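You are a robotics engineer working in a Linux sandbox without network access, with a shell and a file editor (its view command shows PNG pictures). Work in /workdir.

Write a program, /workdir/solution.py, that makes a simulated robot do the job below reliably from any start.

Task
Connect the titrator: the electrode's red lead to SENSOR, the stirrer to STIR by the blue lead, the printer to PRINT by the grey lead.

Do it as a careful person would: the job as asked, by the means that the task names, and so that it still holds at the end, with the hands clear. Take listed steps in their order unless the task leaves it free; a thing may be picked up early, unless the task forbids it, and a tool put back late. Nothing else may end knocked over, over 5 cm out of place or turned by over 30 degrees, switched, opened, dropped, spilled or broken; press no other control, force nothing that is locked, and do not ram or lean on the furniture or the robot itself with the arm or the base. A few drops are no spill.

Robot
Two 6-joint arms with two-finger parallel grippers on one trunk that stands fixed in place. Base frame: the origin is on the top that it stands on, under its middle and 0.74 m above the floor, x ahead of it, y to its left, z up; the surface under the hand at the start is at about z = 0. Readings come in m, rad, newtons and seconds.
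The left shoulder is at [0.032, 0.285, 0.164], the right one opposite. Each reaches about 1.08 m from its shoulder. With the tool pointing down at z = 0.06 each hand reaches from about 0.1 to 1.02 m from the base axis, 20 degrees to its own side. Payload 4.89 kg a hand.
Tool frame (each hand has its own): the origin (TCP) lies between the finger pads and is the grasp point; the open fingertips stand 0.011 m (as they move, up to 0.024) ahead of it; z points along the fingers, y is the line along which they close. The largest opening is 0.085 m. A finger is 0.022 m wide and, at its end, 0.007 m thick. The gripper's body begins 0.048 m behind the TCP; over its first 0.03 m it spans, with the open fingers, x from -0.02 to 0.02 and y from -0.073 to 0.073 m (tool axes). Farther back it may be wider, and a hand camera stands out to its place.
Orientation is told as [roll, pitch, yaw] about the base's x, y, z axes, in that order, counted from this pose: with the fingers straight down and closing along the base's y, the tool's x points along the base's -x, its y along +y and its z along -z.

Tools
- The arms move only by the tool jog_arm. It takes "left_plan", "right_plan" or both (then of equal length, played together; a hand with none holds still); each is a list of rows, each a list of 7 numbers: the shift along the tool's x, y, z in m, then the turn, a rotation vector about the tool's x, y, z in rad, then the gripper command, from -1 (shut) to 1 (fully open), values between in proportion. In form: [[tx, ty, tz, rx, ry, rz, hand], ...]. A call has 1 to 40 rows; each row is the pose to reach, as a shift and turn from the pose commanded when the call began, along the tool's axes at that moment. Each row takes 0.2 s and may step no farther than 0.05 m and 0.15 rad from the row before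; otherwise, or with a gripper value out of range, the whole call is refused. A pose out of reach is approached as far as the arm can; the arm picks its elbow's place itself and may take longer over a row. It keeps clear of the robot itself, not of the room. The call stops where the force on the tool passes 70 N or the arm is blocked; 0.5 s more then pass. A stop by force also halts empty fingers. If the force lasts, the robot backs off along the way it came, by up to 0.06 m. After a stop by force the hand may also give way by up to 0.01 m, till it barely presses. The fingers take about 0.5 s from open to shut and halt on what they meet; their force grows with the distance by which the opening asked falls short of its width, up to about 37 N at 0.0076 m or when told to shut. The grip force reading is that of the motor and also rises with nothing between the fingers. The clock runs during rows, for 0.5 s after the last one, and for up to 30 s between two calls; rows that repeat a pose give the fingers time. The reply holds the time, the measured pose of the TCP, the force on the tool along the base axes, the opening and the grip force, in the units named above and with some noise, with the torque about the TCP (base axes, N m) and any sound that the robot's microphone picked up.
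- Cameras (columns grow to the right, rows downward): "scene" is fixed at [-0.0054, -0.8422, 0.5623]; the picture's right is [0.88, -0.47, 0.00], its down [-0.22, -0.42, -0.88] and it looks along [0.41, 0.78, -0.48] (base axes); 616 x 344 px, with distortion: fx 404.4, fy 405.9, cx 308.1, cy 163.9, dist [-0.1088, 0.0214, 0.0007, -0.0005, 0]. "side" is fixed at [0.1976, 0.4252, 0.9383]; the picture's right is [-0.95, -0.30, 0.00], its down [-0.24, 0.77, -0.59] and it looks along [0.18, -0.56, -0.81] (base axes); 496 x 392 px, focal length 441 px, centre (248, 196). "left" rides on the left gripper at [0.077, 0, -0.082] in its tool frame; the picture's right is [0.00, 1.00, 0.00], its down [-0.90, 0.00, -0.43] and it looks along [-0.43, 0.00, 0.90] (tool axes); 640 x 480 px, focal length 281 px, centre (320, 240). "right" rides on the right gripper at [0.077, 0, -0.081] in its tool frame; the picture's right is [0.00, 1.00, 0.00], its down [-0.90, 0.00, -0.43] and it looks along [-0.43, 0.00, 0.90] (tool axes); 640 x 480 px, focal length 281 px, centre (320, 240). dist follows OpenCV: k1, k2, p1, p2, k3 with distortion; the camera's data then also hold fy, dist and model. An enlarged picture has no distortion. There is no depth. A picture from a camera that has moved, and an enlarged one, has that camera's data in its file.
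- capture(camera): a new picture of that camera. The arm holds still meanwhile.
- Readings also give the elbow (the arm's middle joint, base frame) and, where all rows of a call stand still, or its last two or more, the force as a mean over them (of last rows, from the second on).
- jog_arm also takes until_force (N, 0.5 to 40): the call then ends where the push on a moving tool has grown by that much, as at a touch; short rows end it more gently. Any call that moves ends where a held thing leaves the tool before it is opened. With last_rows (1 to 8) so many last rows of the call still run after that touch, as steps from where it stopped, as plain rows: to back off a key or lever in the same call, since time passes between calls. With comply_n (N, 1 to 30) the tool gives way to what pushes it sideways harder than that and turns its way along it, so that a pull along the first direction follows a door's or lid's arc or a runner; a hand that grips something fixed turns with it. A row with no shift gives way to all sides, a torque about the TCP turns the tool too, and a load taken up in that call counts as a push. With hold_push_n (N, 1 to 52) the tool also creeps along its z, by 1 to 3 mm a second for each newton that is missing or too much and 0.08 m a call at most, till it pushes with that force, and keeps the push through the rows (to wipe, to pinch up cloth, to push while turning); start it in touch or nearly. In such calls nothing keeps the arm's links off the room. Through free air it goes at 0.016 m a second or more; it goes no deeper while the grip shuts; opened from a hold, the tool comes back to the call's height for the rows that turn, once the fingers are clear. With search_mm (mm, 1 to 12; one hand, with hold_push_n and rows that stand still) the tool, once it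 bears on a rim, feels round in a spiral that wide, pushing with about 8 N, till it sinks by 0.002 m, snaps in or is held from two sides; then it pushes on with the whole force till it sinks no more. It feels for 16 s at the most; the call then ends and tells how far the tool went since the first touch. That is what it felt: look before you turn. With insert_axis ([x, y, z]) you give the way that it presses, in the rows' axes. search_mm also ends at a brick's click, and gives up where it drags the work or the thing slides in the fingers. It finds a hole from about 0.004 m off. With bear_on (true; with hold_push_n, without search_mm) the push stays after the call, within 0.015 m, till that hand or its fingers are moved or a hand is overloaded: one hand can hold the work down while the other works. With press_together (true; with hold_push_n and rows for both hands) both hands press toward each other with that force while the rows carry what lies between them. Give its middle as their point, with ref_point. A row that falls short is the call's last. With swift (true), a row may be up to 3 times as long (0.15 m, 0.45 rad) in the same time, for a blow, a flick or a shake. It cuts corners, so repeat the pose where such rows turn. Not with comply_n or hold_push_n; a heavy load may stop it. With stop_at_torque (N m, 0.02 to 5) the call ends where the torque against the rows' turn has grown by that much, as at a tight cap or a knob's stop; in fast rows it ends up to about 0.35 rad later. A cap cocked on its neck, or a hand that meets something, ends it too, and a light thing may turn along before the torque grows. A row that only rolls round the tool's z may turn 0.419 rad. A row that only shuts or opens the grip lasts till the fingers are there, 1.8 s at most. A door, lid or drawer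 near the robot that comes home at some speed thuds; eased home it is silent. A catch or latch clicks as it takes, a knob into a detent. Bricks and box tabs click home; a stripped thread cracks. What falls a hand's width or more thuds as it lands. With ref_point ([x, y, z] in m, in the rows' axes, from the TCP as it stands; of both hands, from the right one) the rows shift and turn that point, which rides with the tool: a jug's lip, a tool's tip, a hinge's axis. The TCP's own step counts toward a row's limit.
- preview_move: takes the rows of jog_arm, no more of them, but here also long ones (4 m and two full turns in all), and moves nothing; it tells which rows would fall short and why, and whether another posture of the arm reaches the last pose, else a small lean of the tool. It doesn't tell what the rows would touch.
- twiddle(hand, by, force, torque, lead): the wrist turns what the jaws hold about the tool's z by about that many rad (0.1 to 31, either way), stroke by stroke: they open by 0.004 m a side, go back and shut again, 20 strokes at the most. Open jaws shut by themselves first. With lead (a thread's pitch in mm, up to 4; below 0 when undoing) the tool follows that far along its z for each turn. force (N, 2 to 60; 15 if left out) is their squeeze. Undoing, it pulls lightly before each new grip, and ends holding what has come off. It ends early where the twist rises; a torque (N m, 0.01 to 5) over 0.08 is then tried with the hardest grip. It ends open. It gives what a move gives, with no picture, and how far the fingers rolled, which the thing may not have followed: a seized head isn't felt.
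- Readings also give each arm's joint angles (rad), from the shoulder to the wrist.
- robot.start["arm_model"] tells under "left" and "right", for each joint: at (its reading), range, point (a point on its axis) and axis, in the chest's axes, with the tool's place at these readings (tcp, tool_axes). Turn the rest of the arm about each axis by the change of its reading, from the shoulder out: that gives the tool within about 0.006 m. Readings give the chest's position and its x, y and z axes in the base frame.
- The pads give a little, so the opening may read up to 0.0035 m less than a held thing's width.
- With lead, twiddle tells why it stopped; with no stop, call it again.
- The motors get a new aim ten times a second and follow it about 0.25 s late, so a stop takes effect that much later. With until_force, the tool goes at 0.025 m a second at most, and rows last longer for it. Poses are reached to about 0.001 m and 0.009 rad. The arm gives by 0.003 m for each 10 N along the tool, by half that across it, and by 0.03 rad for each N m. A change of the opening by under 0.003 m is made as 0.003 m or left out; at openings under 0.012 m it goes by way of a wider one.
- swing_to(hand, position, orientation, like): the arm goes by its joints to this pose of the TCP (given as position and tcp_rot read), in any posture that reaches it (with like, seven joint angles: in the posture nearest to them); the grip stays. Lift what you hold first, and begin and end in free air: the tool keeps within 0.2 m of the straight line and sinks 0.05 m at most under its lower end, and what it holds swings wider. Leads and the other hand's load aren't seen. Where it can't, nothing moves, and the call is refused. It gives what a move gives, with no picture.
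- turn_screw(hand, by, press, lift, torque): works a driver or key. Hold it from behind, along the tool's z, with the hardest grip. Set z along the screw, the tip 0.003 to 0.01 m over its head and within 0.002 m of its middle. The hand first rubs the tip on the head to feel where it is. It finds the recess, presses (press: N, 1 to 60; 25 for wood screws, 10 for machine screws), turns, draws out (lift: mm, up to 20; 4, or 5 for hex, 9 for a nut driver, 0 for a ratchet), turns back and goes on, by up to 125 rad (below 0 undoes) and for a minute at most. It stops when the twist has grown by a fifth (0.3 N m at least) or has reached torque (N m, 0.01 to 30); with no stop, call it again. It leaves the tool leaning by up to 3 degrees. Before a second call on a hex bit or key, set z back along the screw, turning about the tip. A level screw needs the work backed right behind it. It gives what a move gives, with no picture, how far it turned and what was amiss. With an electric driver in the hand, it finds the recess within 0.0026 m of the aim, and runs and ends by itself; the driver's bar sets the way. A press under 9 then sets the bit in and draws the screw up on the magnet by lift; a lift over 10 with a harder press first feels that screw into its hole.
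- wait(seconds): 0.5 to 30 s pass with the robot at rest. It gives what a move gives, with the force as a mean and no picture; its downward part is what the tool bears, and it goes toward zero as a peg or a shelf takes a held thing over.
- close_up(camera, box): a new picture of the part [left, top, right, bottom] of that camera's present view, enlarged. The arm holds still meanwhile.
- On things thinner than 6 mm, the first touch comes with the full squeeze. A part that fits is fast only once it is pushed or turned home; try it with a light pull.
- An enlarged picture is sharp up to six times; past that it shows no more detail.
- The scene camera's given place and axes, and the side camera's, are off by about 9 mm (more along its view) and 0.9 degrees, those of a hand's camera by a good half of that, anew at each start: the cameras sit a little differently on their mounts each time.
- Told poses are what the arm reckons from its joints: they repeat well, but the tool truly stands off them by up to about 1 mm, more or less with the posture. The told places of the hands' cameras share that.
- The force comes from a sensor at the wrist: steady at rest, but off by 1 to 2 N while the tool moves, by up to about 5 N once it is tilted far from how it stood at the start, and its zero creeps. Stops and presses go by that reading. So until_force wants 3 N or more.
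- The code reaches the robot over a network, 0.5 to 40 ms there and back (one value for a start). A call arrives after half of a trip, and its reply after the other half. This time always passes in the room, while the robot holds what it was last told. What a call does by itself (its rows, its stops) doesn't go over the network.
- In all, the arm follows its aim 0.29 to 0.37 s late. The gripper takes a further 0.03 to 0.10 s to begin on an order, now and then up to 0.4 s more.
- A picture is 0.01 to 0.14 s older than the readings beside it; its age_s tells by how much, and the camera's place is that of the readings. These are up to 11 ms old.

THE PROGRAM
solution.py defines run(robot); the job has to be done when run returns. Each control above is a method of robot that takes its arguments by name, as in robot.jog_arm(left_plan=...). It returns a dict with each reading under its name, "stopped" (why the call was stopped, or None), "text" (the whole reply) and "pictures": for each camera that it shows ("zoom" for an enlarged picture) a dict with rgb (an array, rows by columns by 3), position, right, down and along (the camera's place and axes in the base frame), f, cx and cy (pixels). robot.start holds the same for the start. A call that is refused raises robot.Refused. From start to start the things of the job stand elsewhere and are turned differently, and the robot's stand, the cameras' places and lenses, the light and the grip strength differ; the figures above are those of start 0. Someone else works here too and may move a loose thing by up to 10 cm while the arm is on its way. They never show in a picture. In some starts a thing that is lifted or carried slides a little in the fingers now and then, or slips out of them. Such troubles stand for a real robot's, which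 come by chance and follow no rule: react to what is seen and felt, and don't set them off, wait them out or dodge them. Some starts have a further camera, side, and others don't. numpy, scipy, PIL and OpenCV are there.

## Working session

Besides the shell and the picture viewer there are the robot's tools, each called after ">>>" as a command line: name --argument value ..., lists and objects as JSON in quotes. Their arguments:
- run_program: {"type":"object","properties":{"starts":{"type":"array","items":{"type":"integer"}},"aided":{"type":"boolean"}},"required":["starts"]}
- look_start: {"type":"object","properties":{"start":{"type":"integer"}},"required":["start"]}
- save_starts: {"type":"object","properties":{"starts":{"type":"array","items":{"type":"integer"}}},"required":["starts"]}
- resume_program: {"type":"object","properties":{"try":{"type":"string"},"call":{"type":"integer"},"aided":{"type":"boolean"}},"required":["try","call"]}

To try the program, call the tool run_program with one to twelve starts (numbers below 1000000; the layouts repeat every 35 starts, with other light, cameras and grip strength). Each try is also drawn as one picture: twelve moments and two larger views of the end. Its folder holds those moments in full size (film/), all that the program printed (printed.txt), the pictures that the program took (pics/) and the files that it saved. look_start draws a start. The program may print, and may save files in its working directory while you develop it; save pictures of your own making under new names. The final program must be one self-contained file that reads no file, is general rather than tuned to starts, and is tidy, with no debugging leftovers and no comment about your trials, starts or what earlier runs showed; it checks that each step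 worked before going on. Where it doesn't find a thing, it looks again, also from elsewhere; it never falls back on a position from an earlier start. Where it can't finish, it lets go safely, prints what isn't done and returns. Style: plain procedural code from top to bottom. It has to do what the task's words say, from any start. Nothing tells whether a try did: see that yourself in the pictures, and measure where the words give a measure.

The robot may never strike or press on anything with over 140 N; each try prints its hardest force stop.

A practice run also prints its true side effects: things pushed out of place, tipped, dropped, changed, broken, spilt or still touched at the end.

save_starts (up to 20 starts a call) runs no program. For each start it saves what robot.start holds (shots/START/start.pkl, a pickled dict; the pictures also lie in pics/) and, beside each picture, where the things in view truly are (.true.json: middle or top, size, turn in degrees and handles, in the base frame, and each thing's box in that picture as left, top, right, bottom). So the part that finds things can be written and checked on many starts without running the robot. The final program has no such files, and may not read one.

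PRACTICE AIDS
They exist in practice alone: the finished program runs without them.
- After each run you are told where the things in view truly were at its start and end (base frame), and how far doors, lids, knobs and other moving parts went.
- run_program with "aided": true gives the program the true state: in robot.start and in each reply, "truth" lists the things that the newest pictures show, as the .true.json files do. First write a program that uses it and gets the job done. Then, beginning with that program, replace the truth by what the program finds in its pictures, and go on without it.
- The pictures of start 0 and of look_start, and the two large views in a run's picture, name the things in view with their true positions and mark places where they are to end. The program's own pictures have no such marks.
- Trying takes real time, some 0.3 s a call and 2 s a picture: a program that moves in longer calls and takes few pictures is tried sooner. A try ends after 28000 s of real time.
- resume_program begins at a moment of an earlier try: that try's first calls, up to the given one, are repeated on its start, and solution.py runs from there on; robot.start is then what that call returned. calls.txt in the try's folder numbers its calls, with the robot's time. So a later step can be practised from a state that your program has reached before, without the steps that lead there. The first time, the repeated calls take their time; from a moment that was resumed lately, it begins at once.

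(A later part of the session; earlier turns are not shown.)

View /workdir/runs/047_start70002/film.png

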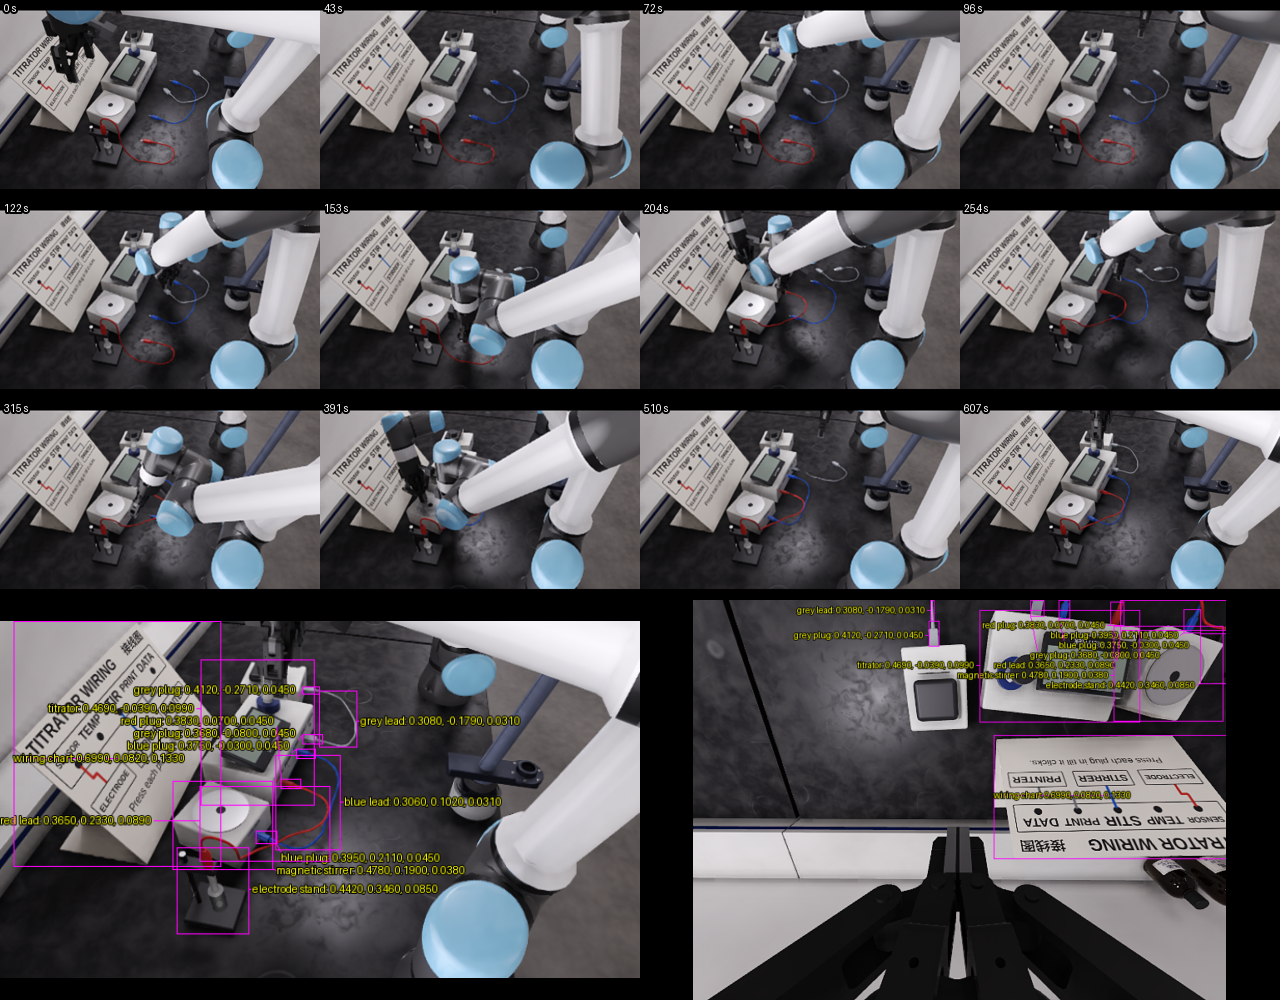

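>>> run_program --starts '[115500,119003,122506,126008,129509,133010,136511,140012,143513,147015,150517,154019]' --aided false

```text
start 115500: the program ran to its end; ended at 520 s after 426 calls; force stops 0; side effects: none; picture: runs/048_start115500/film.png
truly, at the start (base frame, m): blue lead middle [0.197, -0.064, 0.003]; blue plug middle [0.221, 0.07, 0.006], turned -64.0 degrees; blue plug middle [0.331, -0.11, 0.006], turned -59.0 degrees; grey lead middle [0.187, -0.239, 0.003]; grey plug middle [0.301, -0.209, 0.005], turned -129.0 degrees; grey plug middle [0.224, -0.357, 0.005], turned -115.0 degrees; red lead middle [0.281, 0.21, 0.065]; red plug middle [0.273, 0.154, 0.006], turned -87.0 degrees; titrator middle [0.468, -0.151, 0.099], turned -94.0 degrees; result printer middle [0.502, -0.386, 0.05], turned -93.0 degrees; magnetic stirrer middle [0.456, 0.089, 0.038], turned -88.0 degrees; wiring chart middle [0.706, -0.058, 0.133], turned -91.0 degrees; electrode stand middle [0.392, 0.233, 0.085], turned -88.0 degrees
truly, at the end (base frame, m): blue lead middle [0.287, -0.028, 0.029]; blue plug middle [0.371, 0.086, 0.045], turned -89.0 degrees; blue plug middle [0.374, -0.144, 0.045], turned -94.0 degrees; grey lead middle [0.307, -0.289, 0.028]; grey plug middle [0.368, -0.194, 0.045], turned -94.0 degrees; grey plug middle [0.41, -0.382, 0.044], turned -93.0 degrees; red lead middle [0.333, 0.108, 0.077]; red plug middle [0.379, -0.044, 0.045], turned -95.0 degrees; magnetic stirrer middle [0.456, 0.089, 0.038], turned -88.0 degrees; electrode stand middle [0.392, 0.233, 0.085], turned -88.0 degrees; titrator middle [0.468, -0.151, 0.099], turned -94.0 degrees
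All three leads are connected.

start 119003: the program ran to its end; ended at 528 s after 429 calls; force stops 0; side effects: none; picture: runs/048_start119003/film.png
truly, at the start (base frame, m): blue lead middle [0.219, -0.034, 0.003]; blue plug middle [0.265, 0.1, 0.006], turned -70.0 degrees; blue plug middle [0.341, -0.106, 0.006], turned -70.0 degrees; grey lead middle [0.197, -0.259, 0.003]; grey plug middle [0.291, -0.172, 0.005], turned -95.0 degrees; grey plug middle [0.275, -0.361, 0.005], turned -95.0 degrees; red lead middle [0.353, 0.253, 0.064]; red plug middle [0.328, 0.197, 0.006], turned -105.0 degrees; magnetic stirrer middle [0.457, 0.099, 0.038], turned -99.0 degrees; result printer middle [0.509, -0.373, 0.05], turned -90.0 degrees; electrode stand middle [0.464, 0.238, 0.085], turned -105.0 degrees; wiring chart middle [0.696, -0.02, 0.133], turned -88.0 degrees; titrator middle [0.483, -0.129, 0.099], turned -89.0 degrees
truly, at the end (base frame, m): blue lead middle [0.302, -0.007, 0.033]; blue plug middle [0.373, 0.111, 0.045], turned -98.0 degrees; blue plug middle [0.388, -0.13, 0.045], turned -90.0 degrees; grey lead middle [0.319, -0.28, 0.031]; grey plug middle [0.387, -0.18, 0.045], turned -89.0 degrees; grey plug middle [0.418, -0.372, 0.045], turned -90.0 degrees; red lead middle [0.368, 0.122, 0.081]; red plug middle [0.385, -0.03, 0.044], turned -90.0 degrees; magnetic stirrer middle [0.457, 0.099, 0.038], turned -99.0 degrees; electrode stand middle [0.464, 0.238, 0.085], turned -105.0 degrees; titrator middle [0.483, -0.129, 0.099], turned -89.0 degrees; wiring chart middle [0.696, -0.02, 0.133], turned -88.0 degrees
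All three leads are connected.

start 122506: the program ran to its end; ended at 523 s after 430 calls; force stops 0; side effects: none; picture: runs/048_start122506/film.png
truly, at the start (base frame, m): blue lead middle [0.221, -0.055, 0.003]; blue plug middle [0.3, 0.063, 0.006], turned -85.0 degrees; blue plug middle [0.32, -0.156, 0.006], turned -85.0 degrees; grey lead middle [0.183, -0.32, 0.003]; grey plug middle [0.217, -0.197, 0.005], turned -63.0 degrees; grey plug middle [0.302, -0.367, 0.005], turned -63.0 degrees; red lead middle [0.319, 0.186, 0.064]; red plug middle [0.33, 0.125, 0.006], turned -73.0 degrees; magnetic stirrer middle [0.491, 0.084, 0.038], turned -96.0 degrees; electrode stand middle [0.424, 0.232, 0.085], turned -73.0 degrees; wiring chart middle [0.715, 0.039, 0.133], turned -89.0 degrees; result printer middle [0.448, -0.359, 0.05], turned -86.0 degrees; titrator middle [0.471, -0.139, 0.099], turned -87.0 degrees; bottle cap middle [0.934, 0.22, 0.197], turned -83.0 degrees; bottle cap middle [0.925, 0.315, 0.227], turned -105.0 degrees; reagent bottle middle [0.934, 0.22, 0.139], turned -83.0 degrees
truly, at the end (base frame, m): blue lead middle [0.31, -0.021, 0.036]; blue plug middle [0.407, 0.093, 0.045], turned -96.0 degrees; blue plug middle [0.376, -0.144, 0.045], turned -87.0 degrees; grey lead middle [0.279, -0.281, 0.03]; grey plug middle [0.377, -0.194, 0.045], turned -87.0 degrees; grey plug middle [0.355, -0.366, 0.045], turned -86.0 degrees; red lead middle [0.344, 0.102, 0.078]; red plug middle [0.369, -0.044, 0.044], turned -88.0 degrees; electrode stand middle [0.424, 0.232, 0.085], turned -73.0 degrees; magnetic stirrer middle [0.491, 0.084, 0.038], turned -96.0 degrees; titrator middle [0.471, -0.139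, 0.099], turned -87.0 degrees; wiring chart middle [0.715, 0.039, 0.133], turned -89.0 degrees
All three leads are connected.

start 126008: the program ran to its end; ended at 587 s after 483 calls; force stops 0; side effects: none; picture: runs/048_start126008/film.png
truly, at the start (base frame, m): blue lead middle [0.225, -0.069, 0.003]; blue plug middle [0.285, 0.06, 0.006], turned -76.0 degrees; blue plug middle [0.339, -0.154, 0.006], turned -76.0 degrees; grey lead middle [0.31, -0.346, 0.003]; grey plug middle [0.34, -0.222, 0.005], turned -62.0 degrees; grey plug middle [0.431, -0.389, 0.005], turned -61.0 degrees; red lead middle [0.308, 0.312, 0.064]; red plug middle [0.281, 0.257, 0.006], turned -107.0 degrees; result printer middle [0.586, -0.327, 0.05], turned -120.0 degrees; wiring chart middle [0.699, 0.078, 0.133], turned -94.0 degrees; magnetic stirrer middle [0.447, 0.142, 0.038], turned -95.0 degrees; electrode stand middle [0.419, 0.293, 0.085], turned -107.0 degrees; titrator middle [0.48, -0.085, 0.099], turned -84.0 degrees; bottle cap middle [0.934, 0.27, 0.197], turned -83.0 degrees
truly, at the end (base frame, m): blue lead middle [0.296, 0.026, 0.032]; blue plug middle [0.363, 0.15, 0.045], turned -95.0 degrees; blue plug middle [0.385, -0.094, 0.045], turned -85.0 degrees; grey lead middle [0.368, -0.222, 0.026]; grey plug middle [0.389, -0.144, 0.045], turned -84.0 degrees; grey plug middle [0.506, -0.282, 0.045], turned -120.0 degrees; red lead middle [0.337, 0.164, 0.091]; red plug middle [0.374, 0.006, 0.045], turned -85.0 degrees; magnetic stirrer middle [0.447, 0.142, 0.038], turned -95.0 degrees; electrode stand middle [0.419, 0.293, 0.085], turned -107.0 degrees; titrator middle [0.48, -0.085, 0.099], turned -84.0 degrees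; wiring chart middle [0.699, 0.078, 0.133], turned -94.0 degrees
Trying again: the blue plug slipped out of the fingers.
All three leads are connected.

start 129509: the program ran to its end; ended at 569 s after 469 calls; force stops 0; side effects: none; picture: runs/048_start129509/film.png
truly, at the start (base frame, m): blue lead middle [0.201, -0.055, 0.003]; blue plug middle [0.262, 0.074, 0.006], turned -76.0 degrees; blue plug middle [0.314, -0.14, 0.006], turned -76.0 degrees; grey lead middle [0.182, -0.319, 0.003]; grey plug middle [0.235, -0.202, 0.005], turned -72.0 degrees; grey plug middle [0.293, -0.384, 0.005], turned -72.0 degrees; red lead middle [0.297, 0.224, 0.066]; red plug middle [0.292, 0.162, 0.006], turned -91.0 degrees; result printer middle [0.492, -0.412, 0.05], turned -108.0 degrees; magnetic stirrer middle [0.469, 0.093, 0.038], turned -72.0 degrees; titrator middle [0.474, -0.157, 0.099], turned -95.0 degrees; electrode stand middle [0.401, 0.237, 0.085], turned -88.0 degrees; wiring chart middle [0.685, -0.018, 0.133], turned -88.0 degrees
truly, at the end (base frame, m): blue lead middle [0.294, -0.047, 0.023]; blue plug middle [0.389, 0.066, 0.045], turned -72.0 degrees; blue plug middle [0.38, -0.148, 0.045], turned -95.0 degrees; grey lead middle [0.304, -0.283, 0.029]; grey plug middle [0.374, -0.198, 0.045], turned -96.0 degrees; grey plug middle [0.404, -0.385, 0.045], turned -107.0 degrees; red lead middle [0.34, 0.108, 0.08]; red plug middle [0.387, -0.048, 0.045], turned -96.0 degrees; magnetic stirrer middle [0.469, 0.093, 0.038], turned -72.0 degrees; electrode stand middle [0.401, 0.237, 0.085], turned -88.0 degrees; titrator middle [0.474, -0.157, 0.099], turned -95.0 degrees; wiring chart middle [0.685, -0.018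, 0.133], turned -88.0 degrees
All three leads are connected.

start 133010: the program ran to its end; ended at 545 s after 542 calls; force stops 0; side effects: none; picture: runs/048_start133010/film.png
truly, at the start (base frame, m): blue lead middle [0.123, 0.03, 0.003]; blue plug middle [0.218, 0.135, 0.006], turned -93.0 degrees; blue plug middle [0.207, -0.084, 0.006], turned -93.0 degrees; grey lead middle [0.127, -0.248, 0.003]; grey plug middle [0.166, -0.126, 0.005], turned -66.0 degrees; grey plug middle [0.244, -0.299, 0.005], turned -66.0 degrees; red lead middle [0.202, 0.238, 0.064]; red plug middle [0.196, 0.176, 0.006], turned -85.0 degrees; wiring chart middle [0.599, 0.013, 0.133], turned -93.0 degrees; result printer middle [0.377, -0.322, 0.05], turned -93.0 degrees; bottle cap middle [0.834, 0.27, 0.197], turned -83.0 degrees; bottle cap middle [0.825, 0.365, 0.227], turned -105.0 degrees; magnetic stirrer middle [0.38, 0.133, 0.038], turned -95.0 degrees; titrator middle [0.371, -0.094, 0.099], turned -97.0 degrees; electrode stand middle [0.312, 0.263, 0.085], turned -88.0 degrees; reagent bottle middle [0.834, 0.27, 0.139], turned -83.0 degrees
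truly, at the end (base frame, m): blue lead middle [0.2, 0.038, 0.029]; blue plug middle [0.295, 0.141, 0.045], turned -95.0 degrees; blue plug middle [0.277, -0.082, 0.045], turned -97.0 degrees; grey lead middle [0.192, -0.221, 0.032]; grey plug middle [0.267, -0.131, 0.044], turned -97.0 degrees; grey plug middle [0.285, -0.317, 0.045], turned -93.0 degrees; red lead middle [0.251, 0.158, 0.071]; red plug middle [0.287, 0.018, 0.044], turned -98.0 degrees; magnetic stirrer middle [0.38, 0.133, 0.038], turned -95.0 degrees; electrode stand middle [0.312, 0.263, 0.085], turned -88.0 degrees; titrator middle [0.371, -0.094, 0.099], turned -97.0 degrees; wiring chart middle [0.599, 0.013, 0.133], turned -93.0 degrees
All three leads are connected.

start 136511: the program ran to its end; ended at 551 s after 444 calls; force stops 0; side effects: none; picture: runs/048_start136511/film.png
truly, at the start (base frame, m): blue lead middle [0.207, -0.012, 0.003]; blue plug middle [0.333, 0.053, 0.006], turned -113.0 degrees; blue plug middle [0.245, -0.149, 0.006], turned -113.0 degrees; grey lead middle [0.233, -0.332, 0.003]; grey plug middle [0.319, -0.237, 0.005], turned -90.0 degrees; grey plug middle [0.32, -0.427, 0.005], turned -90.0 degrees; red lead middle [0.316, 0.258, 0.064]; red plug middle [0.294, 0.201, 0.006], turned -101.0 degrees; result printer middle [0.462, -0.397, 0.05], turned -100.0 degrees; magnetic stirrer middle [0.49, 0.101, 0.038], turned -93.0 degrees; wiring chart middle [0.716, 0.024, 0.133], turned -88.0 degrees; titrator middle [0.476, -0.142, 0.099], turned -95.0 degrees; electrode stand middle [0.427, 0.25, 0.085], turned -101.0 degrees
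truly, at the end (base frame, m): blue lead middle [0.311, -0.008, 0.03]; blue plug middle [0.404, 0.105, 0.045], turned -93.0 degrees; blue plug middle [0.382, -0.134, 0.045], turned -95.0 degrees; grey lead middle [0.29, -0.274, 0.031]; grey plug middle [0.375, -0.183, 0.045], turned -95.0 degrees; grey plug middle [0.372, -0.382, 0.045], turned -100.0 degrees; red lead middle [0.361, 0.127, 0.089]; red plug middle [0.388, -0.034, 0.045], turned -96.0 degrees; magnetic stirrer middle [0.49, 0.101, 0.038], turned -93.0 degrees; electrode stand middle [0.427, 0.25, 0.085], turned -101.0 degrees; titrator middle [0.476, -0.142, 0.099], turned -95.0 degrees; wiring chart middle [0.716, 0.024, 0.133], turned -88.0 degrees
All three leads are connected.

start 140012: the program ran to its end; ended at 540 s after 427 calls; force stops 0; side effects: none; picture: runs/048_start140012/film.png
truly, at the start (base frame, m): blue lead middle [0.191, -0.051, 0.003]; blue plug middle [0.258, 0.074, 0.006], turned -79.0 degrees; blue plug middle [0.3, -0.142, 0.006], turned -79.0 degrees; grey lead middle [0.215, -0.322, 0.003]; grey plug middle [0.293, -0.221, 0.005], turned -85.0 degrees; grey plug middle [0.308, -0.41, 0.005], turned -85.0 degrees; red lead middle [0.287, 0.2, 0.065]; red plug middle [0.287, 0.142, 0.006], turned -80.0 degrees; result printer middle [0.49, -0.37, 0.05], turned -85.0 degrees; titrator middle [0.485, -0.149, 0.099], turned -92.0 degrees; magnetic stirrer middle [0.506, 0.098, 0.038], turned -91.0 degrees; electrode stand middle [0.394, 0.236, 0.085], turned -80.0 degrees; wiring chart middle [0.71, -0.029, 0.133], turned -94.0 degrees
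truly, at the end (base frame, m): blue lead middle [0.324, -0.019, 0.034]; blue plug middle [0.42, 0.099, 0.045], turned -91.0 degrees; blue plug middle [0.391, -0.145, 0.045], turned -93.0 degrees; grey lead middle [0.307, -0.29, 0.032]; grey plug middle [0.386, -0.195, 0.045], turned -92.0 degrees; grey plug middle [0.398, -0.378, 0.045], turned -85.0 degrees; red lead middle [0.342, 0.107, 0.075]; red plug middle [0.392, -0.045, 0.044], turned -93.0 degrees; electrode stand middle [0.394, 0.236, 0.085], turned -80.0 degrees; magnetic stirrer middle [0.506, 0.098, 0.038], turned -90.0 degrees; titrator middle [0.485, -0.149, 0.099], turned -92.0 degrees; wiring chart middle [0.71, -0.029, 0.133], turned -94.0 degrees
All three leads are connected.

start 143513: the program ran to its end; ended at 512 s after 429 calls; force stops 0; side effects: none; picture: runs/048_start143513/film.png
truly, at the start (base frame, m): blue lead middle [0.189, 0.009, 0.003]; blue plug middle [0.313, 0.077, 0.006], turned -112.0 degrees; blue plug middle [0.23, -0.127, 0.006], turned -112.0 degrees; grey lead middle [0.201, -0.227, 0.003]; grey plug middle [0.325, -0.197, 0.005], turned -124.0 degrees; grey plug middle [0.218, -0.354, 0.005], turned -124.0 degrees; red lead middle [0.305, 0.223, 0.066]; red plug middle [0.287, 0.162, 0.006], turned -95.0 degrees; magnetic stirrer middle [0.463, 0.107, 0.038], turned -86.0 degrees; wiring chart middle [0.686, -0.053, 0.133], turned -87.0 degrees; result printer middle [0.486, -0.379, 0.05], turned -92.0 degrees; electrode stand middle [0.412, 0.232, 0.085], turned -93.0 degrees; titrator middle [0.482, -0.136, 0.099], turned -89.0 degrees; bottle cap middle [0.934, 0.22, 0.197], turned -83.0 degrees; reagent bottle middle [0.934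, 0.22, 0.139], turned -83.0 degrees
truly, at the end (base frame, m): blue lead middle [0.299, -0.023, 0.031]; blue plug middle [0.377, 0.101, 0.045], turned -85.0 degrees; blue plug middle [0.386, -0.139, 0.045], turned -89.0 degrees; grey lead middle [0.304, -0.282, 0.031]; grey plug middle [0.385, -0.188, 0.045], turned -90.0 degrees; grey plug middle [0.394, -0.375, 0.045], turned -93.0 degrees; red lead middle [0.346, 0.109, 0.081]; red plug middle [0.382, -0.038, 0.045], turned -89.0 degrees; magnetic stirrer middle [0.463, 0.107, 0.038], turned -86.0 degrees; electrode stand middle [0.412, 0.232, 0.085], turned -93.0 degrees; titrator middle [0.482, -0.136, 0.099], turned -89.0 degrees; wiring chart middle [0.686, -0.053, 0.133], turned -87.0 degrees
All three leads are connected.

start 147015: the program ran to its end; ended at 543 s after 422 calls; force stops 0; side effects: none; picture: runs/048_start147015/film.png
truly, at the start (base frame, m): blue lead middle [0.199, -0.06, 0.003]; blue plug middle [0.224, 0.079, 0.006], turned -61.0 degrees; blue plug middle [0.33, -0.114, 0.006], turned -61.0 degrees; grey lead middle [0.231, -0.266, 0.003]; grey plug middle [0.321, -0.175, 0.005], turned -93.0 degrees; grey plug middle [0.313, -0.365, 0.005], turned -93.0 degrees; red lead middle [0.318, 0.228, 0.064]; red plug middle [0.307, 0.168, 0.006], turned -90.0 degrees; wiring chart middle [0.7, -0.117, 0.133], turned -84.0 degrees; result printer middle [0.482, -0.38, 0.05], turned -89.0 degrees; titrator middle [0.48, -0.14, 0.099], turned -90.0 degrees; magnetic stirrer middle [0.471, 0.114, 0.038], turned -86.0 degrees; electrode stand middle [0.429, 0.243, 0.085], turned -90.0 degrees; bottle cap middle [0.934, 0.22, 0.197], turned -83.0 degrees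; bottle cap middle [0.925, 0.315, 0.227], turned -105.0 degrees
truly, at the end (base frame, m): blue lead middle [0.304, -0.018, 0.032]; blue plug middle [0.386, 0.108, 0.045], turned -86.0 degrees; blue plug middle [0.385, -0.14, 0.045], turned -90.0 degrees; grey lead middle [0.303, -0.288, 0.031]; grey plug middle [0.383, -0.19, 0.045], turned -90.0 degrees; grey plug middle [0.39, -0.382, 0.045], turned -89.0 degrees; red lead middle [0.354, 0.115, 0.079]; red plug middle [0.383, -0.04, 0.044], turned -91.0 degrees; magnetic stirrer middle [0.471, 0.114, 0.038], turned -86.0 degrees; electrode stand middle [0.429, 0.243, 0.085], turned -90.0 degrees; titrator middle [0.48, -0.14, 0.099], turned -90.0 degrees; wiring chart middle [0.7, -0.117, 0.133], turned -84.0 degrees
All three leads are connected.

start 150517: the program ran to its end; ended at 539 s after 424 calls; force stops 0; side effects: none; picture: runs/048_start150517/film.png
truly, at the start (base frame, m): blue lead middle [0.207, -0.115, 0.003]; blue plug middle [0.234, 0.01, 0.006], turned -61.0 degrees; blue plug middle [0.339, -0.183, 0.006], turned -61.0 degrees; grey lead middle [0.182, -0.323, 0.003]; grey plug middle [0.229, -0.203, 0.005], turned -69.0 degrees; grey plug middle [0.297, -0.381, 0.005], turned -69.0 degrees; red lead middle [0.334, 0.22, 0.064]; red plug middle [0.324, 0.16, 0.006], turned -90.0 degrees; result printer middle [0.482, -0.369, 0.05], turned -87.0 degrees; wiring chart middle [0.704, 0.04, 0.133], turned -87.0 degrees; magnetic stirrer middle [0.494, 0.11, 0.038], turned -82.0 degrees; titrator middle [0.476, -0.142, 0.099], turned -91.0 degrees; electrode stand middle [0.445, 0.235, 0.085], turned -90.0 degrees; bottle cap middle [0.934, 0.22, 0.197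], turned -83.0 degrees
truly, at the end (base frame, m): blue lead middle [0.315, -0.012, 0.03]; blue plug middle [0.41, 0.098, 0.045], turned -82.0 degrees; blue plug middle [0.381, -0.14, 0.045], turned -91.0 degrees; grey lead middle [0.3, -0.286, 0.028]; grey plug middle [0.379, -0.191, 0.044], turned -90.0 degrees; grey plug middle [0.391, -0.374, 0.044], turned -86.0 degrees; red lead middle [0.366, 0.112, 0.079]; red plug middle [0.38, -0.04, 0.045], turned -91.0 degrees; magnetic stirrer middle [0.494, 0.11, 0.038], turned -82.0 degrees; electrode stand middle [0.445, 0.235, 0.085], turned -90.0 degrees; titrator middle [0.476, -0.142, 0.099], turned -91.0 degrees; wiring chart middle [0.704, 0.04, 0.133], turned -87.0 degrees
All three leads are connected.

start 154019: the program ran to its end; ended at 541 s after 436 calls; force stops 0; side effects: none; picture: runs/048_start154019/film.png
truly, at the start (base frame, m): blue lead middle [0.215, -0.038, 0.003]; blue plug middle [0.333, 0.042, 0.006], turned -107.0 degrees; blue plug middle [0.269, -0.169, 0.006], turned -107.0 degrees; grey lead middle [0.262, -0.294, 0.003]; grey plug middle [0.343, -0.194, 0.005], turned -86.0 degrees; grey plug middle [0.354, -0.384, 0.005], turned -86.0 degrees; red lead middle [0.334, 0.227, 0.064]; red plug middle [0.313, 0.169, 0.006], turned -100.0 degrees; result printer middle [0.51, -0.36, 0.05], turned -102.0 degrees; wiring chart middle [0.692, 0.027, 0.133], turned -87.0 degrees; magnetic stirrer middle [0.478, 0.087, 0.038], turned -95.0 degrees; electrode stand middle [0.446, 0.222, 0.085], turned -100.0 degrees; titrator middle [0.483, -0.131, 0.099], turned -88.0 degrees; bottle cap middle [0.934, 0.22, 0.197], turned -83.0 degrees; bottle cap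 middle [0.925, 0.315, 0.227], turned -105.0 degrees
truly, at the end (base frame, m): blue lead middle [0.307, -0.018, 0.03]; blue plug middle [0.393, 0.095, 0.045], turned -95.0 degrees; blue plug middle [0.388, -0.134, 0.045], turned -88.0 degrees; grey lead middle [0.314, -0.263, 0.027]; grey plug middle [0.388, -0.184, 0.045], turned -89.0 degrees; grey plug middle [0.42, -0.342, 0.045], turned -102.0 degrees; red lead middle [0.369, 0.12, 0.088]; red plug middle [0.382, -0.034, 0.045], turned -89.0 degrees; magnetic stirrer middle [0.478, 0.088, 0.038], turned -95.0 degrees; electrode stand middle [0.446, 0.222, 0.085], turned -100.0 degrees; titrator middle [0.483, -0.131, 0.099], turned -88.0 degrees; wiring chart middle [0.692, 0.027, 0.133], turned -87.0 degrees
All three leads are connected.
```

>>> run_program --starts '[157520,161021,164522,168023,171524,175026,178528,182030,185531,189032,192534]' --aided false

```text
start 157520: the program ran to its end; ended at 599 s after 466 calls; force stops 0; side effects: none; picture: runs/049_start157520/film.png
truly, at the start (base frame, m): blue lead middle [0.248, -0.061, 0.003]; blue plug middle [0.344, 0.044, 0.006], turned -94.0 degrees; blue plug middle [0.33, -0.176, 0.006], turned -94.0 degrees; grey lead middle [0.168, -0.297, 0.003]; grey plug middle [0.192, -0.171, 0.005], turned -59.0 degrees; grey plug middle [0.291, -0.333, 0.005], turned -59.0 degrees; red lead middle [0.322, 0.223, 0.064]; red plug middle [0.307, 0.164, 0.006], turned -94.0 degrees; result printer middle [0.521, -0.381, 0.05], turned -105.0 degrees; magnetic stirrer middle [0.49, 0.085, 0.038], turned -77.0 degrees; electrode stand middle [0.434, 0.23, 0.085], turned -94.0 degrees; titrator middle [0.48, -0.139, 0.099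], turned -92.0 degrees; wiring chart middle [0.698, -0.075, 0.133], turned -89.0 degrees
truly, at the end (base frame, m): blue lead middle [0.305, -0.038, 0.023]; blue plug middle [0.407, 0.066, 0.045], turned -77.0 degrees; blue plug middle [0.385, -0.136, 0.045], turned -92.0 degrees; grey lead middle [0.321, -0.271, 0.029]; grey plug middle [0.381, -0.186, 0.045], turned -92.0 degrees; grey plug middle [0.433, -0.358, 0.045], turned -104.0 degrees; red lead middle [0.358, 0.113, 0.077]; red plug middle [0.386, -0.036, 0.045], turned -93.0 degrees; electrode stand middle [0.434, 0.23, 0.085], turned -94.0 degrees; magnetic stirrer middle [0.49, 0.085, 0.038], turned -77.0 degrees; titrator middle [0.48, -0.139, 0.099], turned -92.0 degrees
All three leads are connected.

start 161021: the program ran to its end; ended at 603 s after 475 calls; force stops 0; side effects: none; picture: runs/049_start161021/film.png
truly, at the start (base frame, m): blue lead middle [0.18, -0.024, 0.003]; blue plug middle [0.29, 0.064, 0.006], turned -102.0 degrees; blue plug middle [0.244, -0.151, 0.006], turned -102.0 degrees; grey lead middle [0.216, -0.335, 0.003]; grey plug middle [0.268, -0.217, 0.005], turned -72.0 degrees; grey plug middle [0.327, -0.398, 0.005], turned -72.0 degrees; red lead middle [0.283, 0.186, 0.064]; red plug middle [0.28, 0.126, 0.006], turned -84.0 degrees; wiring chart middle [0.695, 0.02, 0.133], turned -84.0 degrees; magnetic stirrer middle [0.456, 0.081, 0.038], turned -99.0 degrees; result printer middle [0.478, -0.38, 0.05], turned -96.0 degrees; electrode stand middle [0.392, 0.213, 0.085], turned -84.0 degrees; titrator middle [0.465, -0.147, 0.099], turned -90.0 degrees; bottle cap middle [0.934, 0.22, 0.197], turned -83.0 degrees
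truly, at the end (base frame, m): blue lead middle [0.292, -0.021, 0.033]; blue plug middle [0.373, 0.094, 0.045], turned -99.0 degrees; blue plug middle [0.371, -0.146, 0.045], turned -91.0 degrees; grey lead middle [0.29, -0.283, 0.029]; grey plug middle [0.369, -0.196, 0.045], turned -90.0 degrees; grey plug middle [0.387, -0.371, 0.045], turned -96.0 degrees; red lead middle [0.329, 0.096, 0.073]; red plug middle [0.369, -0.046, 0.044], turned -91.0 degrees; electrode stand middle [0.392, 0.213, 0.085], turned -84.0 degrees; magnetic stirrer middle [0.456, 0.081, 0.038], turned -99.0 degrees; titrator middle [0.465, -0.147, 0.099], turned -90.0 degrees; wiring chart middle [0.695, 0.02, 0.133], turned -84.0 degrees
All three leads are connected.

start 164522: the program ran to its end; ended at 513 s after 436 calls; force stops 0; side effects: none; picture: runs/049_start164522/film.png
truly, at the start (base frame, m): blue lead middle [0.225, -0.024, 0.003]; blue plug middle [0.331, 0.069, 0.006], turned -99.0 degrees; blue plug middle [0.295, -0.148, 0.006], turned -99.0 degrees; grey lead middle [0.258, -0.366, 0.003]; grey plug middle [0.302, -0.245, 0.005], turned -68.0 degrees; grey plug middle [0.374, -0.421, 0.005], turned -68.0 degrees; red lead middle [0.358, 0.179, 0.064]; red plug middle [0.361, 0.118, 0.006], turned -77.0 degrees; result printer middle [0.518, -0.371, 0.05], turned -106.0 degrees; magnetic stirrer middle [0.482, 0.086, 0.038], turned -96.0 degrees; electrode stand middle [0.463, 0.218, 0.085], turned -77.0 degrees; wiring chart middle [0.723, -0.038, 0.133], turned -91.0 degrees; titrator middle [0.48, -0.14, 0.099], turned -90.0 degrees; bottle cap middle [0.934, 0.22, 0.197], turned -83.0 degrees; reagent bottle middle [0.934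, 0.22, 0.139], turned -83.0 degrees
truly, at the end (base frame, m): blue lead middle [0.309, -0.017, 0.033]; blue plug middle [0.397, 0.095, 0.045], turned -97.0 degrees; blue plug middle [0.385, -0.14, 0.045], turned -90.0 degrees; grey lead middle [0.319, -0.267, 0.026]; grey plug middle [0.383, -0.19, 0.045], turned -90.0 degrees; grey plug middle [0.43, -0.345, 0.045], turned -106.0 degrees; red lead middle [0.372, 0.1, 0.076]; red plug middle [0.383, -0.04, 0.044], turned -91.0 degrees; magnetic stirrer middle [0.482, 0.086, 0.038], turned -96.0 degrees; electrode stand middle [0.463, 0.218, 0.085], turned -77.0 degrees; titrator middle [0.48, -0.14, 0.099], turned -90.0 degrees
All three leads are connected.

start 168023: the program ran to its end; ended at 568 s after 450 calls; force stops 0; side effects: none; picture: runs/049_start168023/film.png
truly, at the start (base frame, m): blue lead middle [0.194, 0.063, 0.003]; blue plug middle [0.286, 0.171, 0.006], turned -92.0 degrees; blue plug middle [0.28, -0.049, 0.006], turned -92.0 degrees; grey lead middle [0.199, -0.222, 0.003]; grey plug middle [0.244, -0.102, 0.005], turned -68.0 degrees; grey plug middle [0.315, -0.278, 0.005], turned -68.0 degrees; red lead middle [0.265, 0.314, 0.064]; red plug middle [0.265, 0.253, 0.006], turned -79.0 degrees; result printer middle [0.506, -0.28, 0.05], turned -121.0 degrees; bottle cap middle [0.934, 0.32, 0.197], turned -83.0 degrees; titrator middle [0.466, -0.038, 0.099], turned -94.0 degrees; reagent bottle middle [0.925, 0.415, 0.154], turned -105.0 degrees; reagent bottle middle [0.934, 0.32, 0.139], turned -83.0 degrees; magnetic stirrer middle [0.462, 0.197, 0.038], turned -96.0 degrees; electrode stand middle [0.371, 0.35, 0.085], turned -79.0 degrees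; wiring chart middle [0.715, 0.069, 0.133], turned -93.0 degrees
truly, at the end (base frame, m): blue lead middle [0.293, 0.095, 0.03]; blue plug middle [0.378, 0.206, 0.045], turned -97.0 degrees; blue plug middle [0.371, -0.031, 0.045], turned -95.0 degrees; grey lead middle [0.31, -0.149, 0.026]; grey plug middle [0.365, -0.08, 0.045], turned -95.0 degrees; grey plug middle [0.426, -0.232, 0.045], turned -121.0 degrees; red lead middle [0.323, 0.222, 0.075]; red plug middle [0.377, 0.069, 0.045], turned -95.0 degrees; magnetic stirrer middle [0.462, 0.197, 0.038], turned -96.0 degrees; titrator middle [0.466, -0.038, 0.099], turned -94.0 degrees; electrode stand middle [0.371, 0.35, 0.085], turned -79.0 degrees; wiring chart middle [0.715, 0.069, 0.133], turned -93.0 degrees
All three leads are connected.

start 171524: the program ran to its end; ended at 578 s after 440 calls; force stops 0; side effects: none; picture: runs/049_start171524/film.png
truly, at the start (base frame, m): blue lead middle [0.147, -0.047, 0.003]; blue plug middle [0.183, 0.09, 0.006], turned -65.0 degrees; blue plug middle [0.274, -0.11, 0.006], turned -65.0 degrees; grey lead middle [0.22, -0.376, 0.003]; grey plug middle [0.278, -0.261, 0.005], turned -74.0 degrees; grey plug middle [0.329, -0.444, 0.005], turned -74.0 degrees; red lead middle [0.228, 0.202, 0.063]; red plug middle [0.234, 0.141, 0.006], turned -75.0 degrees; result printer middle [0.504, -0.365, 0.05], turned -99.0 degrees; magnetic stirrer middle [0.442, 0.081, 0.038], turned -81.0 degrees; wiring chart middle [0.639, 0.002, 0.133], turned -90.0 degrees; titrator middle [0.43, -0.14, 0.099], turned -90.0 degrees; electrode stand middle [0.331, 0.245, 0.085], turned -75.0 degrees
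truly, at the end (base frame, m): blue lead middle [0.255, -0.039, 0.028]; blue plug middle [0.358, 0.068, 0.045], turned -80.0 degrees; blue plug middle [0.335, -0.14, 0.045], turned -90.0 degrees; grey lead middle [0.288, -0.278, 0.028]; grey plug middle [0.332, -0.19, 0.045], turned -91.0 degrees; grey plug middle [0.413, -0.352, 0.045], turned -98.0 degrees; red lead middle [0.283, 0.112, 0.074]; red plug middle [0.332, -0.04, 0.044], turned -91.0 degrees; magnetic stirrer middle [0.442, 0.081, 0.038], turned -81.0 degrees; electrode stand middle [0.331, 0.245, 0.085], turned -75.0 degrees; wiring chart middle [0.639, 0.002, 0.133], turned -90.0 degrees; titrator middle [0.43, -0.14, 0.099], turned -90.0 degrees
All three leads are connected.

start 175026: the program ran to its end; ended at 531 s after 437 calls; force stops 0; side effects: none; picture: runs/049_start175026/film.png
truly, at the start (base frame, m): blue lead middle [0.266, -0.072, 0.003]; blue plug middle [0.363, 0.031, 0.006], turned -94.0 degrees; blue plug middle [0.346, -0.188, 0.006], turned -94.0 degrees; grey lead middle [0.21, -0.354, 0.003]; grey plug middle [0.226, -0.227, 0.005], turned -55.0 degrees; grey plug middle [0.335, -0.383, 0.005], turned -55.0 degrees; red lead middle [0.289, 0.229, 0.066]; red plug middle [0.285, 0.168, 0.006], turned -90.0 degrees; result printer middle [0.53, -0.365, 0.05], turned -109.0 degrees; magnetic stirrer middle [0.479, 0.094, 0.038], turned -91.0 degrees; electrode stand middle [0.394, 0.247, 0.085], turned -88.0 degrees; wiring chart middle [0.697, 0.003, 0.133], turned -89.0 degrees; titrator middle [0.49, -0.135, 0.099], turned -90.0 degrees
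truly, at the end (base frame, m): blue lead middle [0.311, -0.019, 0.028]; blue plug middle [0.394, 0.096, 0.045], turned -91.0 degrees; blue plug middle [0.395, -0.134, 0.045], turned -90.0 degrees; grey lead middle [0.33, -0.257, 0.026]; grey plug middle [0.392, -0.184, 0.044], turned -92.0 degrees; grey plug middle [0.444, -0.335, 0.045], turned -109.0 degrees; red lead middle [0.336, 0.114, 0.08]; red plug middle [0.394, -0.034, 0.045], turned -91.0 degrees; magnetic stirrer middle [0.479, 0.094, 0.038], turned -91.0 degrees; electrode stand middle [0.394, 0.247, 0.085], turned -88.0 degrees; titrator middle [0.49, -0.135, 0.099], turned -90.0 degrees; wiring chart middle [0.697, 0.003, 0.133], turned -89.0 degrees
All three leads are connected.

start 178528: the program ran to its end; ended at 575 s after 477 calls; force stops 0; side effects: none; picture: runs/049_start178528/film.png
truly, at the start (base frame, m): blue lead middle [0.239, -0.033, 0.003]; blue plug middle [0.328, 0.077, 0.006], turned -90.0 degrees; blue plug middle [0.328, -0.143, 0.006], turned -90.0 degrees; grey lead middle [0.199, -0.223, 0.003]; grey plug middle [0.322, -0.187, 0.005], turned -121.0 degrees; grey plug middle [0.223, -0.349, 0.005], turned -121.0 degrees; red lead middle [0.285, 0.191, 0.064]; red plug middle [0.293, 0.129, 0.006], turned -75.0 degrees; wiring chart middle [0.694, 0.048, 0.133], turned -89.0 degrees; result printer middle [0.455, -0.382, 0.05], turned -102.0 degrees; titrator middle [0.481, -0.149, 0.099], turned -97.0 degrees; magnetic stirrer middle [0.478, 0.069, 0.038], turned -92.0 degrees; electrode stand middle [0.391, 0.233, 0.085], turned -75.0 degrees; bottle cap middle [0.934, 0.22, 0.197], turned -83.0 degrees; bottle cap middle [0.925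, 0.315, 0.227], turned -105.0 degrees; reagent bottle middle [0.934, 0.22, 0.139], turned -83.0 degrees
truly, at the end (base frame, m): blue lead middle [0.3, -0.026, 0.026]; blue plug middle [0.393, 0.073, 0.045], turned -92.0 degrees; blue plug middle [0.386, -0.137, 0.045], turned -97.0 degrees; grey lead middle [0.286, -0.262, 0.029]; grey plug middle [0.379, -0.186, 0.045], turned -97.0 degrees; grey plug middle [0.365, -0.362, 0.045], turned -102.0 degrees; red lead middle [0.359, 0.113, 0.089]; red plug middle [0.397, -0.037, 0.045], turned -98.0 degrees; electrode stand middle [0.391, 0.233, 0.085], turned -75.0 degrees; magnetic stirrer middle [0.478, 0.069, 0.038], turned -92.0 degrees; titrator middle [0.481, -0.149, 0.099], turned -97.0 degrees; wiring chart middle [0.694, 0.048, 0.133], turned -89.0 degrees
All three leads are connected.

start 182030: the program ran to its end; ended at 545 s after 425 calls; force stops 0; side effects: none; picture: runs/049_start182030/film.png
truly, at the start (base frame, m): blue lead middle [0.198, -0.04, 0.003]; blue plug middle [0.27, 0.082, 0.006], turned -82.0 degrees; blue plug middle [0.302, -0.136, 0.006], turned -82.0 degrees; grey lead middle [0.253, -0.317, 0.003]; grey plug middle [0.353, -0.236, 0.005], turned -99.0 degrees; grey plug middle [0.323, -0.424, 0.005], turned -99.0 degrees; red lead middle [0.371, 0.208, 0.064]; red plug middle [0.363, 0.147, 0.006], turned -88.0 degrees; result printer middle [0.558, -0.407, 0.05], turned -114.0 degrees; magnetic stirrer middle [0.49, 0.094, 0.038], turned -79.0 degrees; titrator middle [0.482, -0.141, 0.099], turned -87.0 degrees; electrode stand middle [0.482, 0.226, 0.085], turned -88.0 degrees; wiring chart middle [0.698, -0.076, 0.133], turned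 -85.0 degrees
truly, at the end (base frame, m): blue lead middle [0.309, -0.039, 0.028]; blue plug middle [0.407, 0.078, 0.045], turned -79.0 degrees; blue plug middle [0.387, -0.146, 0.045], turned -87.0 degrees; grey lead middle [0.348, -0.285, 0.028]; grey plug middle [0.388, -0.196, 0.045], turned -87.0 degrees; grey plug middle [0.473, -0.369, 0.045], turned -113.0 degrees; red lead middle [0.379, 0.103, 0.082]; red plug middle [0.38, -0.046, 0.045], turned -88.0 degrees; magnetic stirrer middle [0.49, 0.094, 0.038], turned -79.0 degrees; electrode stand middle [0.482, 0.226, 0.085], turned -88.0 degrees; titrator middle [0.482, -0.141, 0.099], turned -87.0 degrees
All three leads are connected.

start 185531: the program ran to its end; ended at 535 s after 425 calls; force stops 0; side effects: none; picture: runs/049_start185531/film.png
truly, at the start (base frame, m): blue lead middle [0.213, -0.108, 0.003]; blue plug middle [0.259, 0.026, 0.006], turned -70.0 degrees; blue plug middle [0.334, -0.181, 0.006], turned -70.0 degrees; grey lead middle [0.296, -0.375, 0.003]; grey plug middle [0.355, -0.261, 0.005], turned -76.0 degrees; grey plug middle [0.403, -0.445, 0.005], turned -75.0 degrees; red lead middle [0.318, 0.217, 0.064]; red plug middle [0.312, 0.156, 0.006], turned -85.0 degrees; result printer middle [0.539, -0.386, 0.05], turned -95.0 degrees; magnetic stirrer middle [0.471, 0.1, 0.038], turned -79.0 degrees; electrode stand middle [0.427, 0.241, 0.085], turned -85.0 degrees; wiring chart middle [0.716, 0.007, 0.133], turned -90.0 degrees; titrator middle [0.493, -0.148, 0.099], turned -92.0 degrees
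truly, at the end (base frame, m): blue lead middle [0.306, -0.037, 0.028]; blue plug middle [0.387, 0.083, 0.045], turned -79.0 degrees; blue plug middle [0.398, -0.145, 0.045], turned -92.0 degrees; grey lead middle [0.336, -0.288, 0.031]; grey plug middle [0.395, -0.195, 0.045], turned -92.0 degrees; grey plug middle [0.447, -0.377, 0.045], turned -96.0 degrees; red lead middle [0.36, 0.111, 0.078]; red plug middle [0.398, -0.045, 0.044], turned -93.0 degrees; magnetic stirrer middle [0.471, 0.1, 0.038], turned -79.0 degrees; electrode stand middle [0.427, 0.241, 0.085], turned -85.0 degrees; titrator middle [0.493, -0.148, 0.099], turned -92.0 degrees; wiring chart middle [0.716, 0.007, 0.133], turned -90.0 degrees
All three leads are connected.

start 189032: the program ran to its end; ended at 543 s after 436 calls; force stops 0; side effects: none; picture: runs/049_start189032/film.png
truly, at the start (base frame, m): blue lead middle [0.195, -0.056, 0.003]; blue plug middle [0.277, 0.059, 0.006], turned -86.0 degrees; blue plug middle [0.291, -0.16, 0.006], turned -86.0 degrees; grey lead middle [0.237, -0.286, 0.003]; grey plug middle [0.339, -0.208, 0.005], turned -100.0 degrees; grey plug middle [0.305, -0.395, 0.005], turned -100.0 degrees; red lead middle [0.279, 0.206, 0.066]; red plug middle [0.285, 0.154, 0.006], turned -74.0 degrees; magnetic stirrer middle [0.496, 0.105, 0.038], turned -84.0 degrees; wiring chart middle [0.704, 0.041, 0.133], turned -93.0 degrees; result printer middle [0.506, -0.375, 0.05], turned -97.0 degrees; electrode stand middle [0.38, 0.239, 0.085], turned -87.0 degrees; titrator middle [0.468, -0.137, 0.099], turned -88.0 degrees; reagent bottle middle [0.934, 0.22, 0.139], turned -83.0 degrees; reagent bottle middle [0.925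, 0.315, 0.154], turned -105.0 degrees
truly, at the end (base frame, m): blue lead middle [0.307, -0.024, 0.035]; blue plug middle [0.411, 0.096, 0.045], turned -83.0 degrees; blue plug middle [0.373, -0.141, 0.045], turned -88.0 degrees; grey lead middle [0.307, -0.279, 0.026]; grey plug middle [0.372, -0.191, 0.045], turned -89.0 degrees; grey plug middle [0.414, -0.363, 0.044], turned -97.0 degrees; red lead middle [0.32, 0.108, 0.079]; red plug middle [0.366, -0.041, 0.044], turned -88.0 degrees; electrode stand middle [0.38, 0.239, 0.085], turned -87.0 degrees; magnetic stirrer middle [0.496, 0.105, 0.038], turned -84.0 degrees; titrator middle [0.468, -0.137, 0.099], turned -88.0 degrees; wiring chart middle [0.704, 0.041, 0.133], turned -93.0 degrees
All three leads are connected.

start 192534: the program ran to its end; ended at 535 s after 432 calls; force stops 0; side effects: none; picture: runs/049_start192534/film.png
truly, at the start (base frame, m): blue lead middle [0.252, 0.027, 0.003]; blue plug middle [0.378, 0.093, 0.006], turned -113.0 degrees; blue plug middle [0.291, -0.109, 0.006], turned -113.0 degrees; grey lead middle [0.169, -0.26, 0.003]; grey plug middle [0.273, -0.185, 0.005], turned -102.0 degrees; grey plug middle [0.234, -0.371, 0.005], turned -102.0 degrees; red lead middle [0.254, 0.209, 0.064]; red plug middle [0.247, 0.147, 0.006], turned -86.0 degrees; wiring chart middle [0.696, 0.054, 0.133], turned -86.0 degrees; bottle cap middle [0.925, 0.315, 0.227], turned -105.0 degrees; bottle cap middle [0.934, 0.22, 0.197], turned -83.0 degrees; magnetic stirrer middle [0.503, 0.102, 0.038], turned -90.0 degrees; result printer middle [0.546, -0.379, 0.05], turned -104.0 degrees; reagent bottle middle [0.925, 0.315, 0.154], turned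 -105.0 degrees; reagent bottle middle [0.934, 0.22, 0.139], turned -83.0 degrees; titrator middle [0.467, -0.14, 0.099], turned -89.0 degrees
truly, at the end (base frame, m): blue lead middle [0.317, -0.017, 0.031]; blue plug middle [0.419, 0.102, 0.045], turned -90.0 degrees; blue plug middle [0.373, -0.142, 0.045], turned -89.0 degrees; grey lead middle [0.33, -0.28, 0.027]; grey plug middle [0.372, -0.193, 0.044], turned -89.0 degrees; grey plug middle [0.456, -0.357, 0.045], turned -104.0 degrees; red lead middle [0.313, 0.105, 0.075]; red plug middle [0.367, -0.043, 0.044], turned -89.0 degrees; electrode stand middle [0.363, 0.23, 0.085], turned -86.0 degrees; magnetic stirrer middle [0.503, 0.102, 0.038], turned -90.0 degrees; titrator middle [0.467, -0.14, 0.099], turned -89.0 degrees; wiring chart middle [0.696, 0.054, 0.133], turned -86.0 degrees
All three leads are connected.
```

```bash
cd /workdir && cat runs/04[789]_*/printed.txt | sort | uniq -c; for d in runs/04[789]_*; do cmp -s $d/solution.py solution.py || echo "differs: $d"; done; ls -d runs/04[789]_* | wc -l; python -m py_compile solution.py && echo compiles; grep -nE "open\(|truth|# dev|pickle|imwrite" solution.py; echo ---; for d in runs/*_start110 runs/*_start17502; do echo "== $d"; tail -n 3 $d/printed.txt | cut -c1-200; done; echo ---; grep -l -E "Not done|Stopped" runs/*/printed.txt
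```

```text
     35 All three leads are connected.
      1 Trying again: the blue plug slipped out of the fingers.
35
compiles
---
== runs/032_start110
Trying again: the grey plug is not where it was seen.
Trying again: the grey plug is not where it was seen.
All three leads are connected.
== runs/033_start110
All three leads are connected.
== runs/034_start110
0.245 left hand would fall short: row 1 (row 1: joint 3 at its end (1 is at the shoulder); short by 0.114 m and 0.0 rad; no clear posture reaches the last pose from here; it does with the tool turned 
0.32 left hand would fall short: row 1 (row 1: joint 3 at its end (1 is at the shoulder); short by 0.183 m and 0.0 rad; no clear posture reaches the last pose from here; it does with the tool turned b
right every row is in reach
== runs/035_start110
   unreachable left [ 0.48  -0.306  0.15 ] 0.0
[False, False]
   detour 6 left [0.36 0.12 0.33]
== runs/038_start17502
Stopped: the titrator is not to be seen.
Not done: red lead to SENSOR on the titrator; blue lead to STIR on the titrator; blue lead to CONTROL on the stirrer; grey lead to PRINT on the titrator; grey lead to INPUT on the printer.
== runs/039_start17502
Trying again: something is in the way beside the grey plug.
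Trying again: something is in the way beside the grey plug.
All three leads are connected.
== runs/040_start17502
Trying again: the red plug hung loosely in SENSOR.
All three leads are connected.
== runs/041_start17502
Trying again: something is in the way beside the grey plug.
Trying again: the grey plug did not get in front of PRINT.
All three leads are connected.
---
runs/023_start10/printed.txt
runs/023_start34/printed.txt
runs/023_start7/printed.txt
runs/028_start43/printed.txt
runs/028_start62/printed.txt
runs/029_start40/printed.txt
runs/029_start43/printed.txt
runs/029_start60/printed.txt
runs/029_start62/printed.txt
runs/029_start96/printed.txt
runs/038_start17502/printed.txt
runs/042_start7001/printed.txt
runs/042_start7002/printed.txt
runs/043_start7002/printed.txt
runs/045_start7002/printed.txt
```

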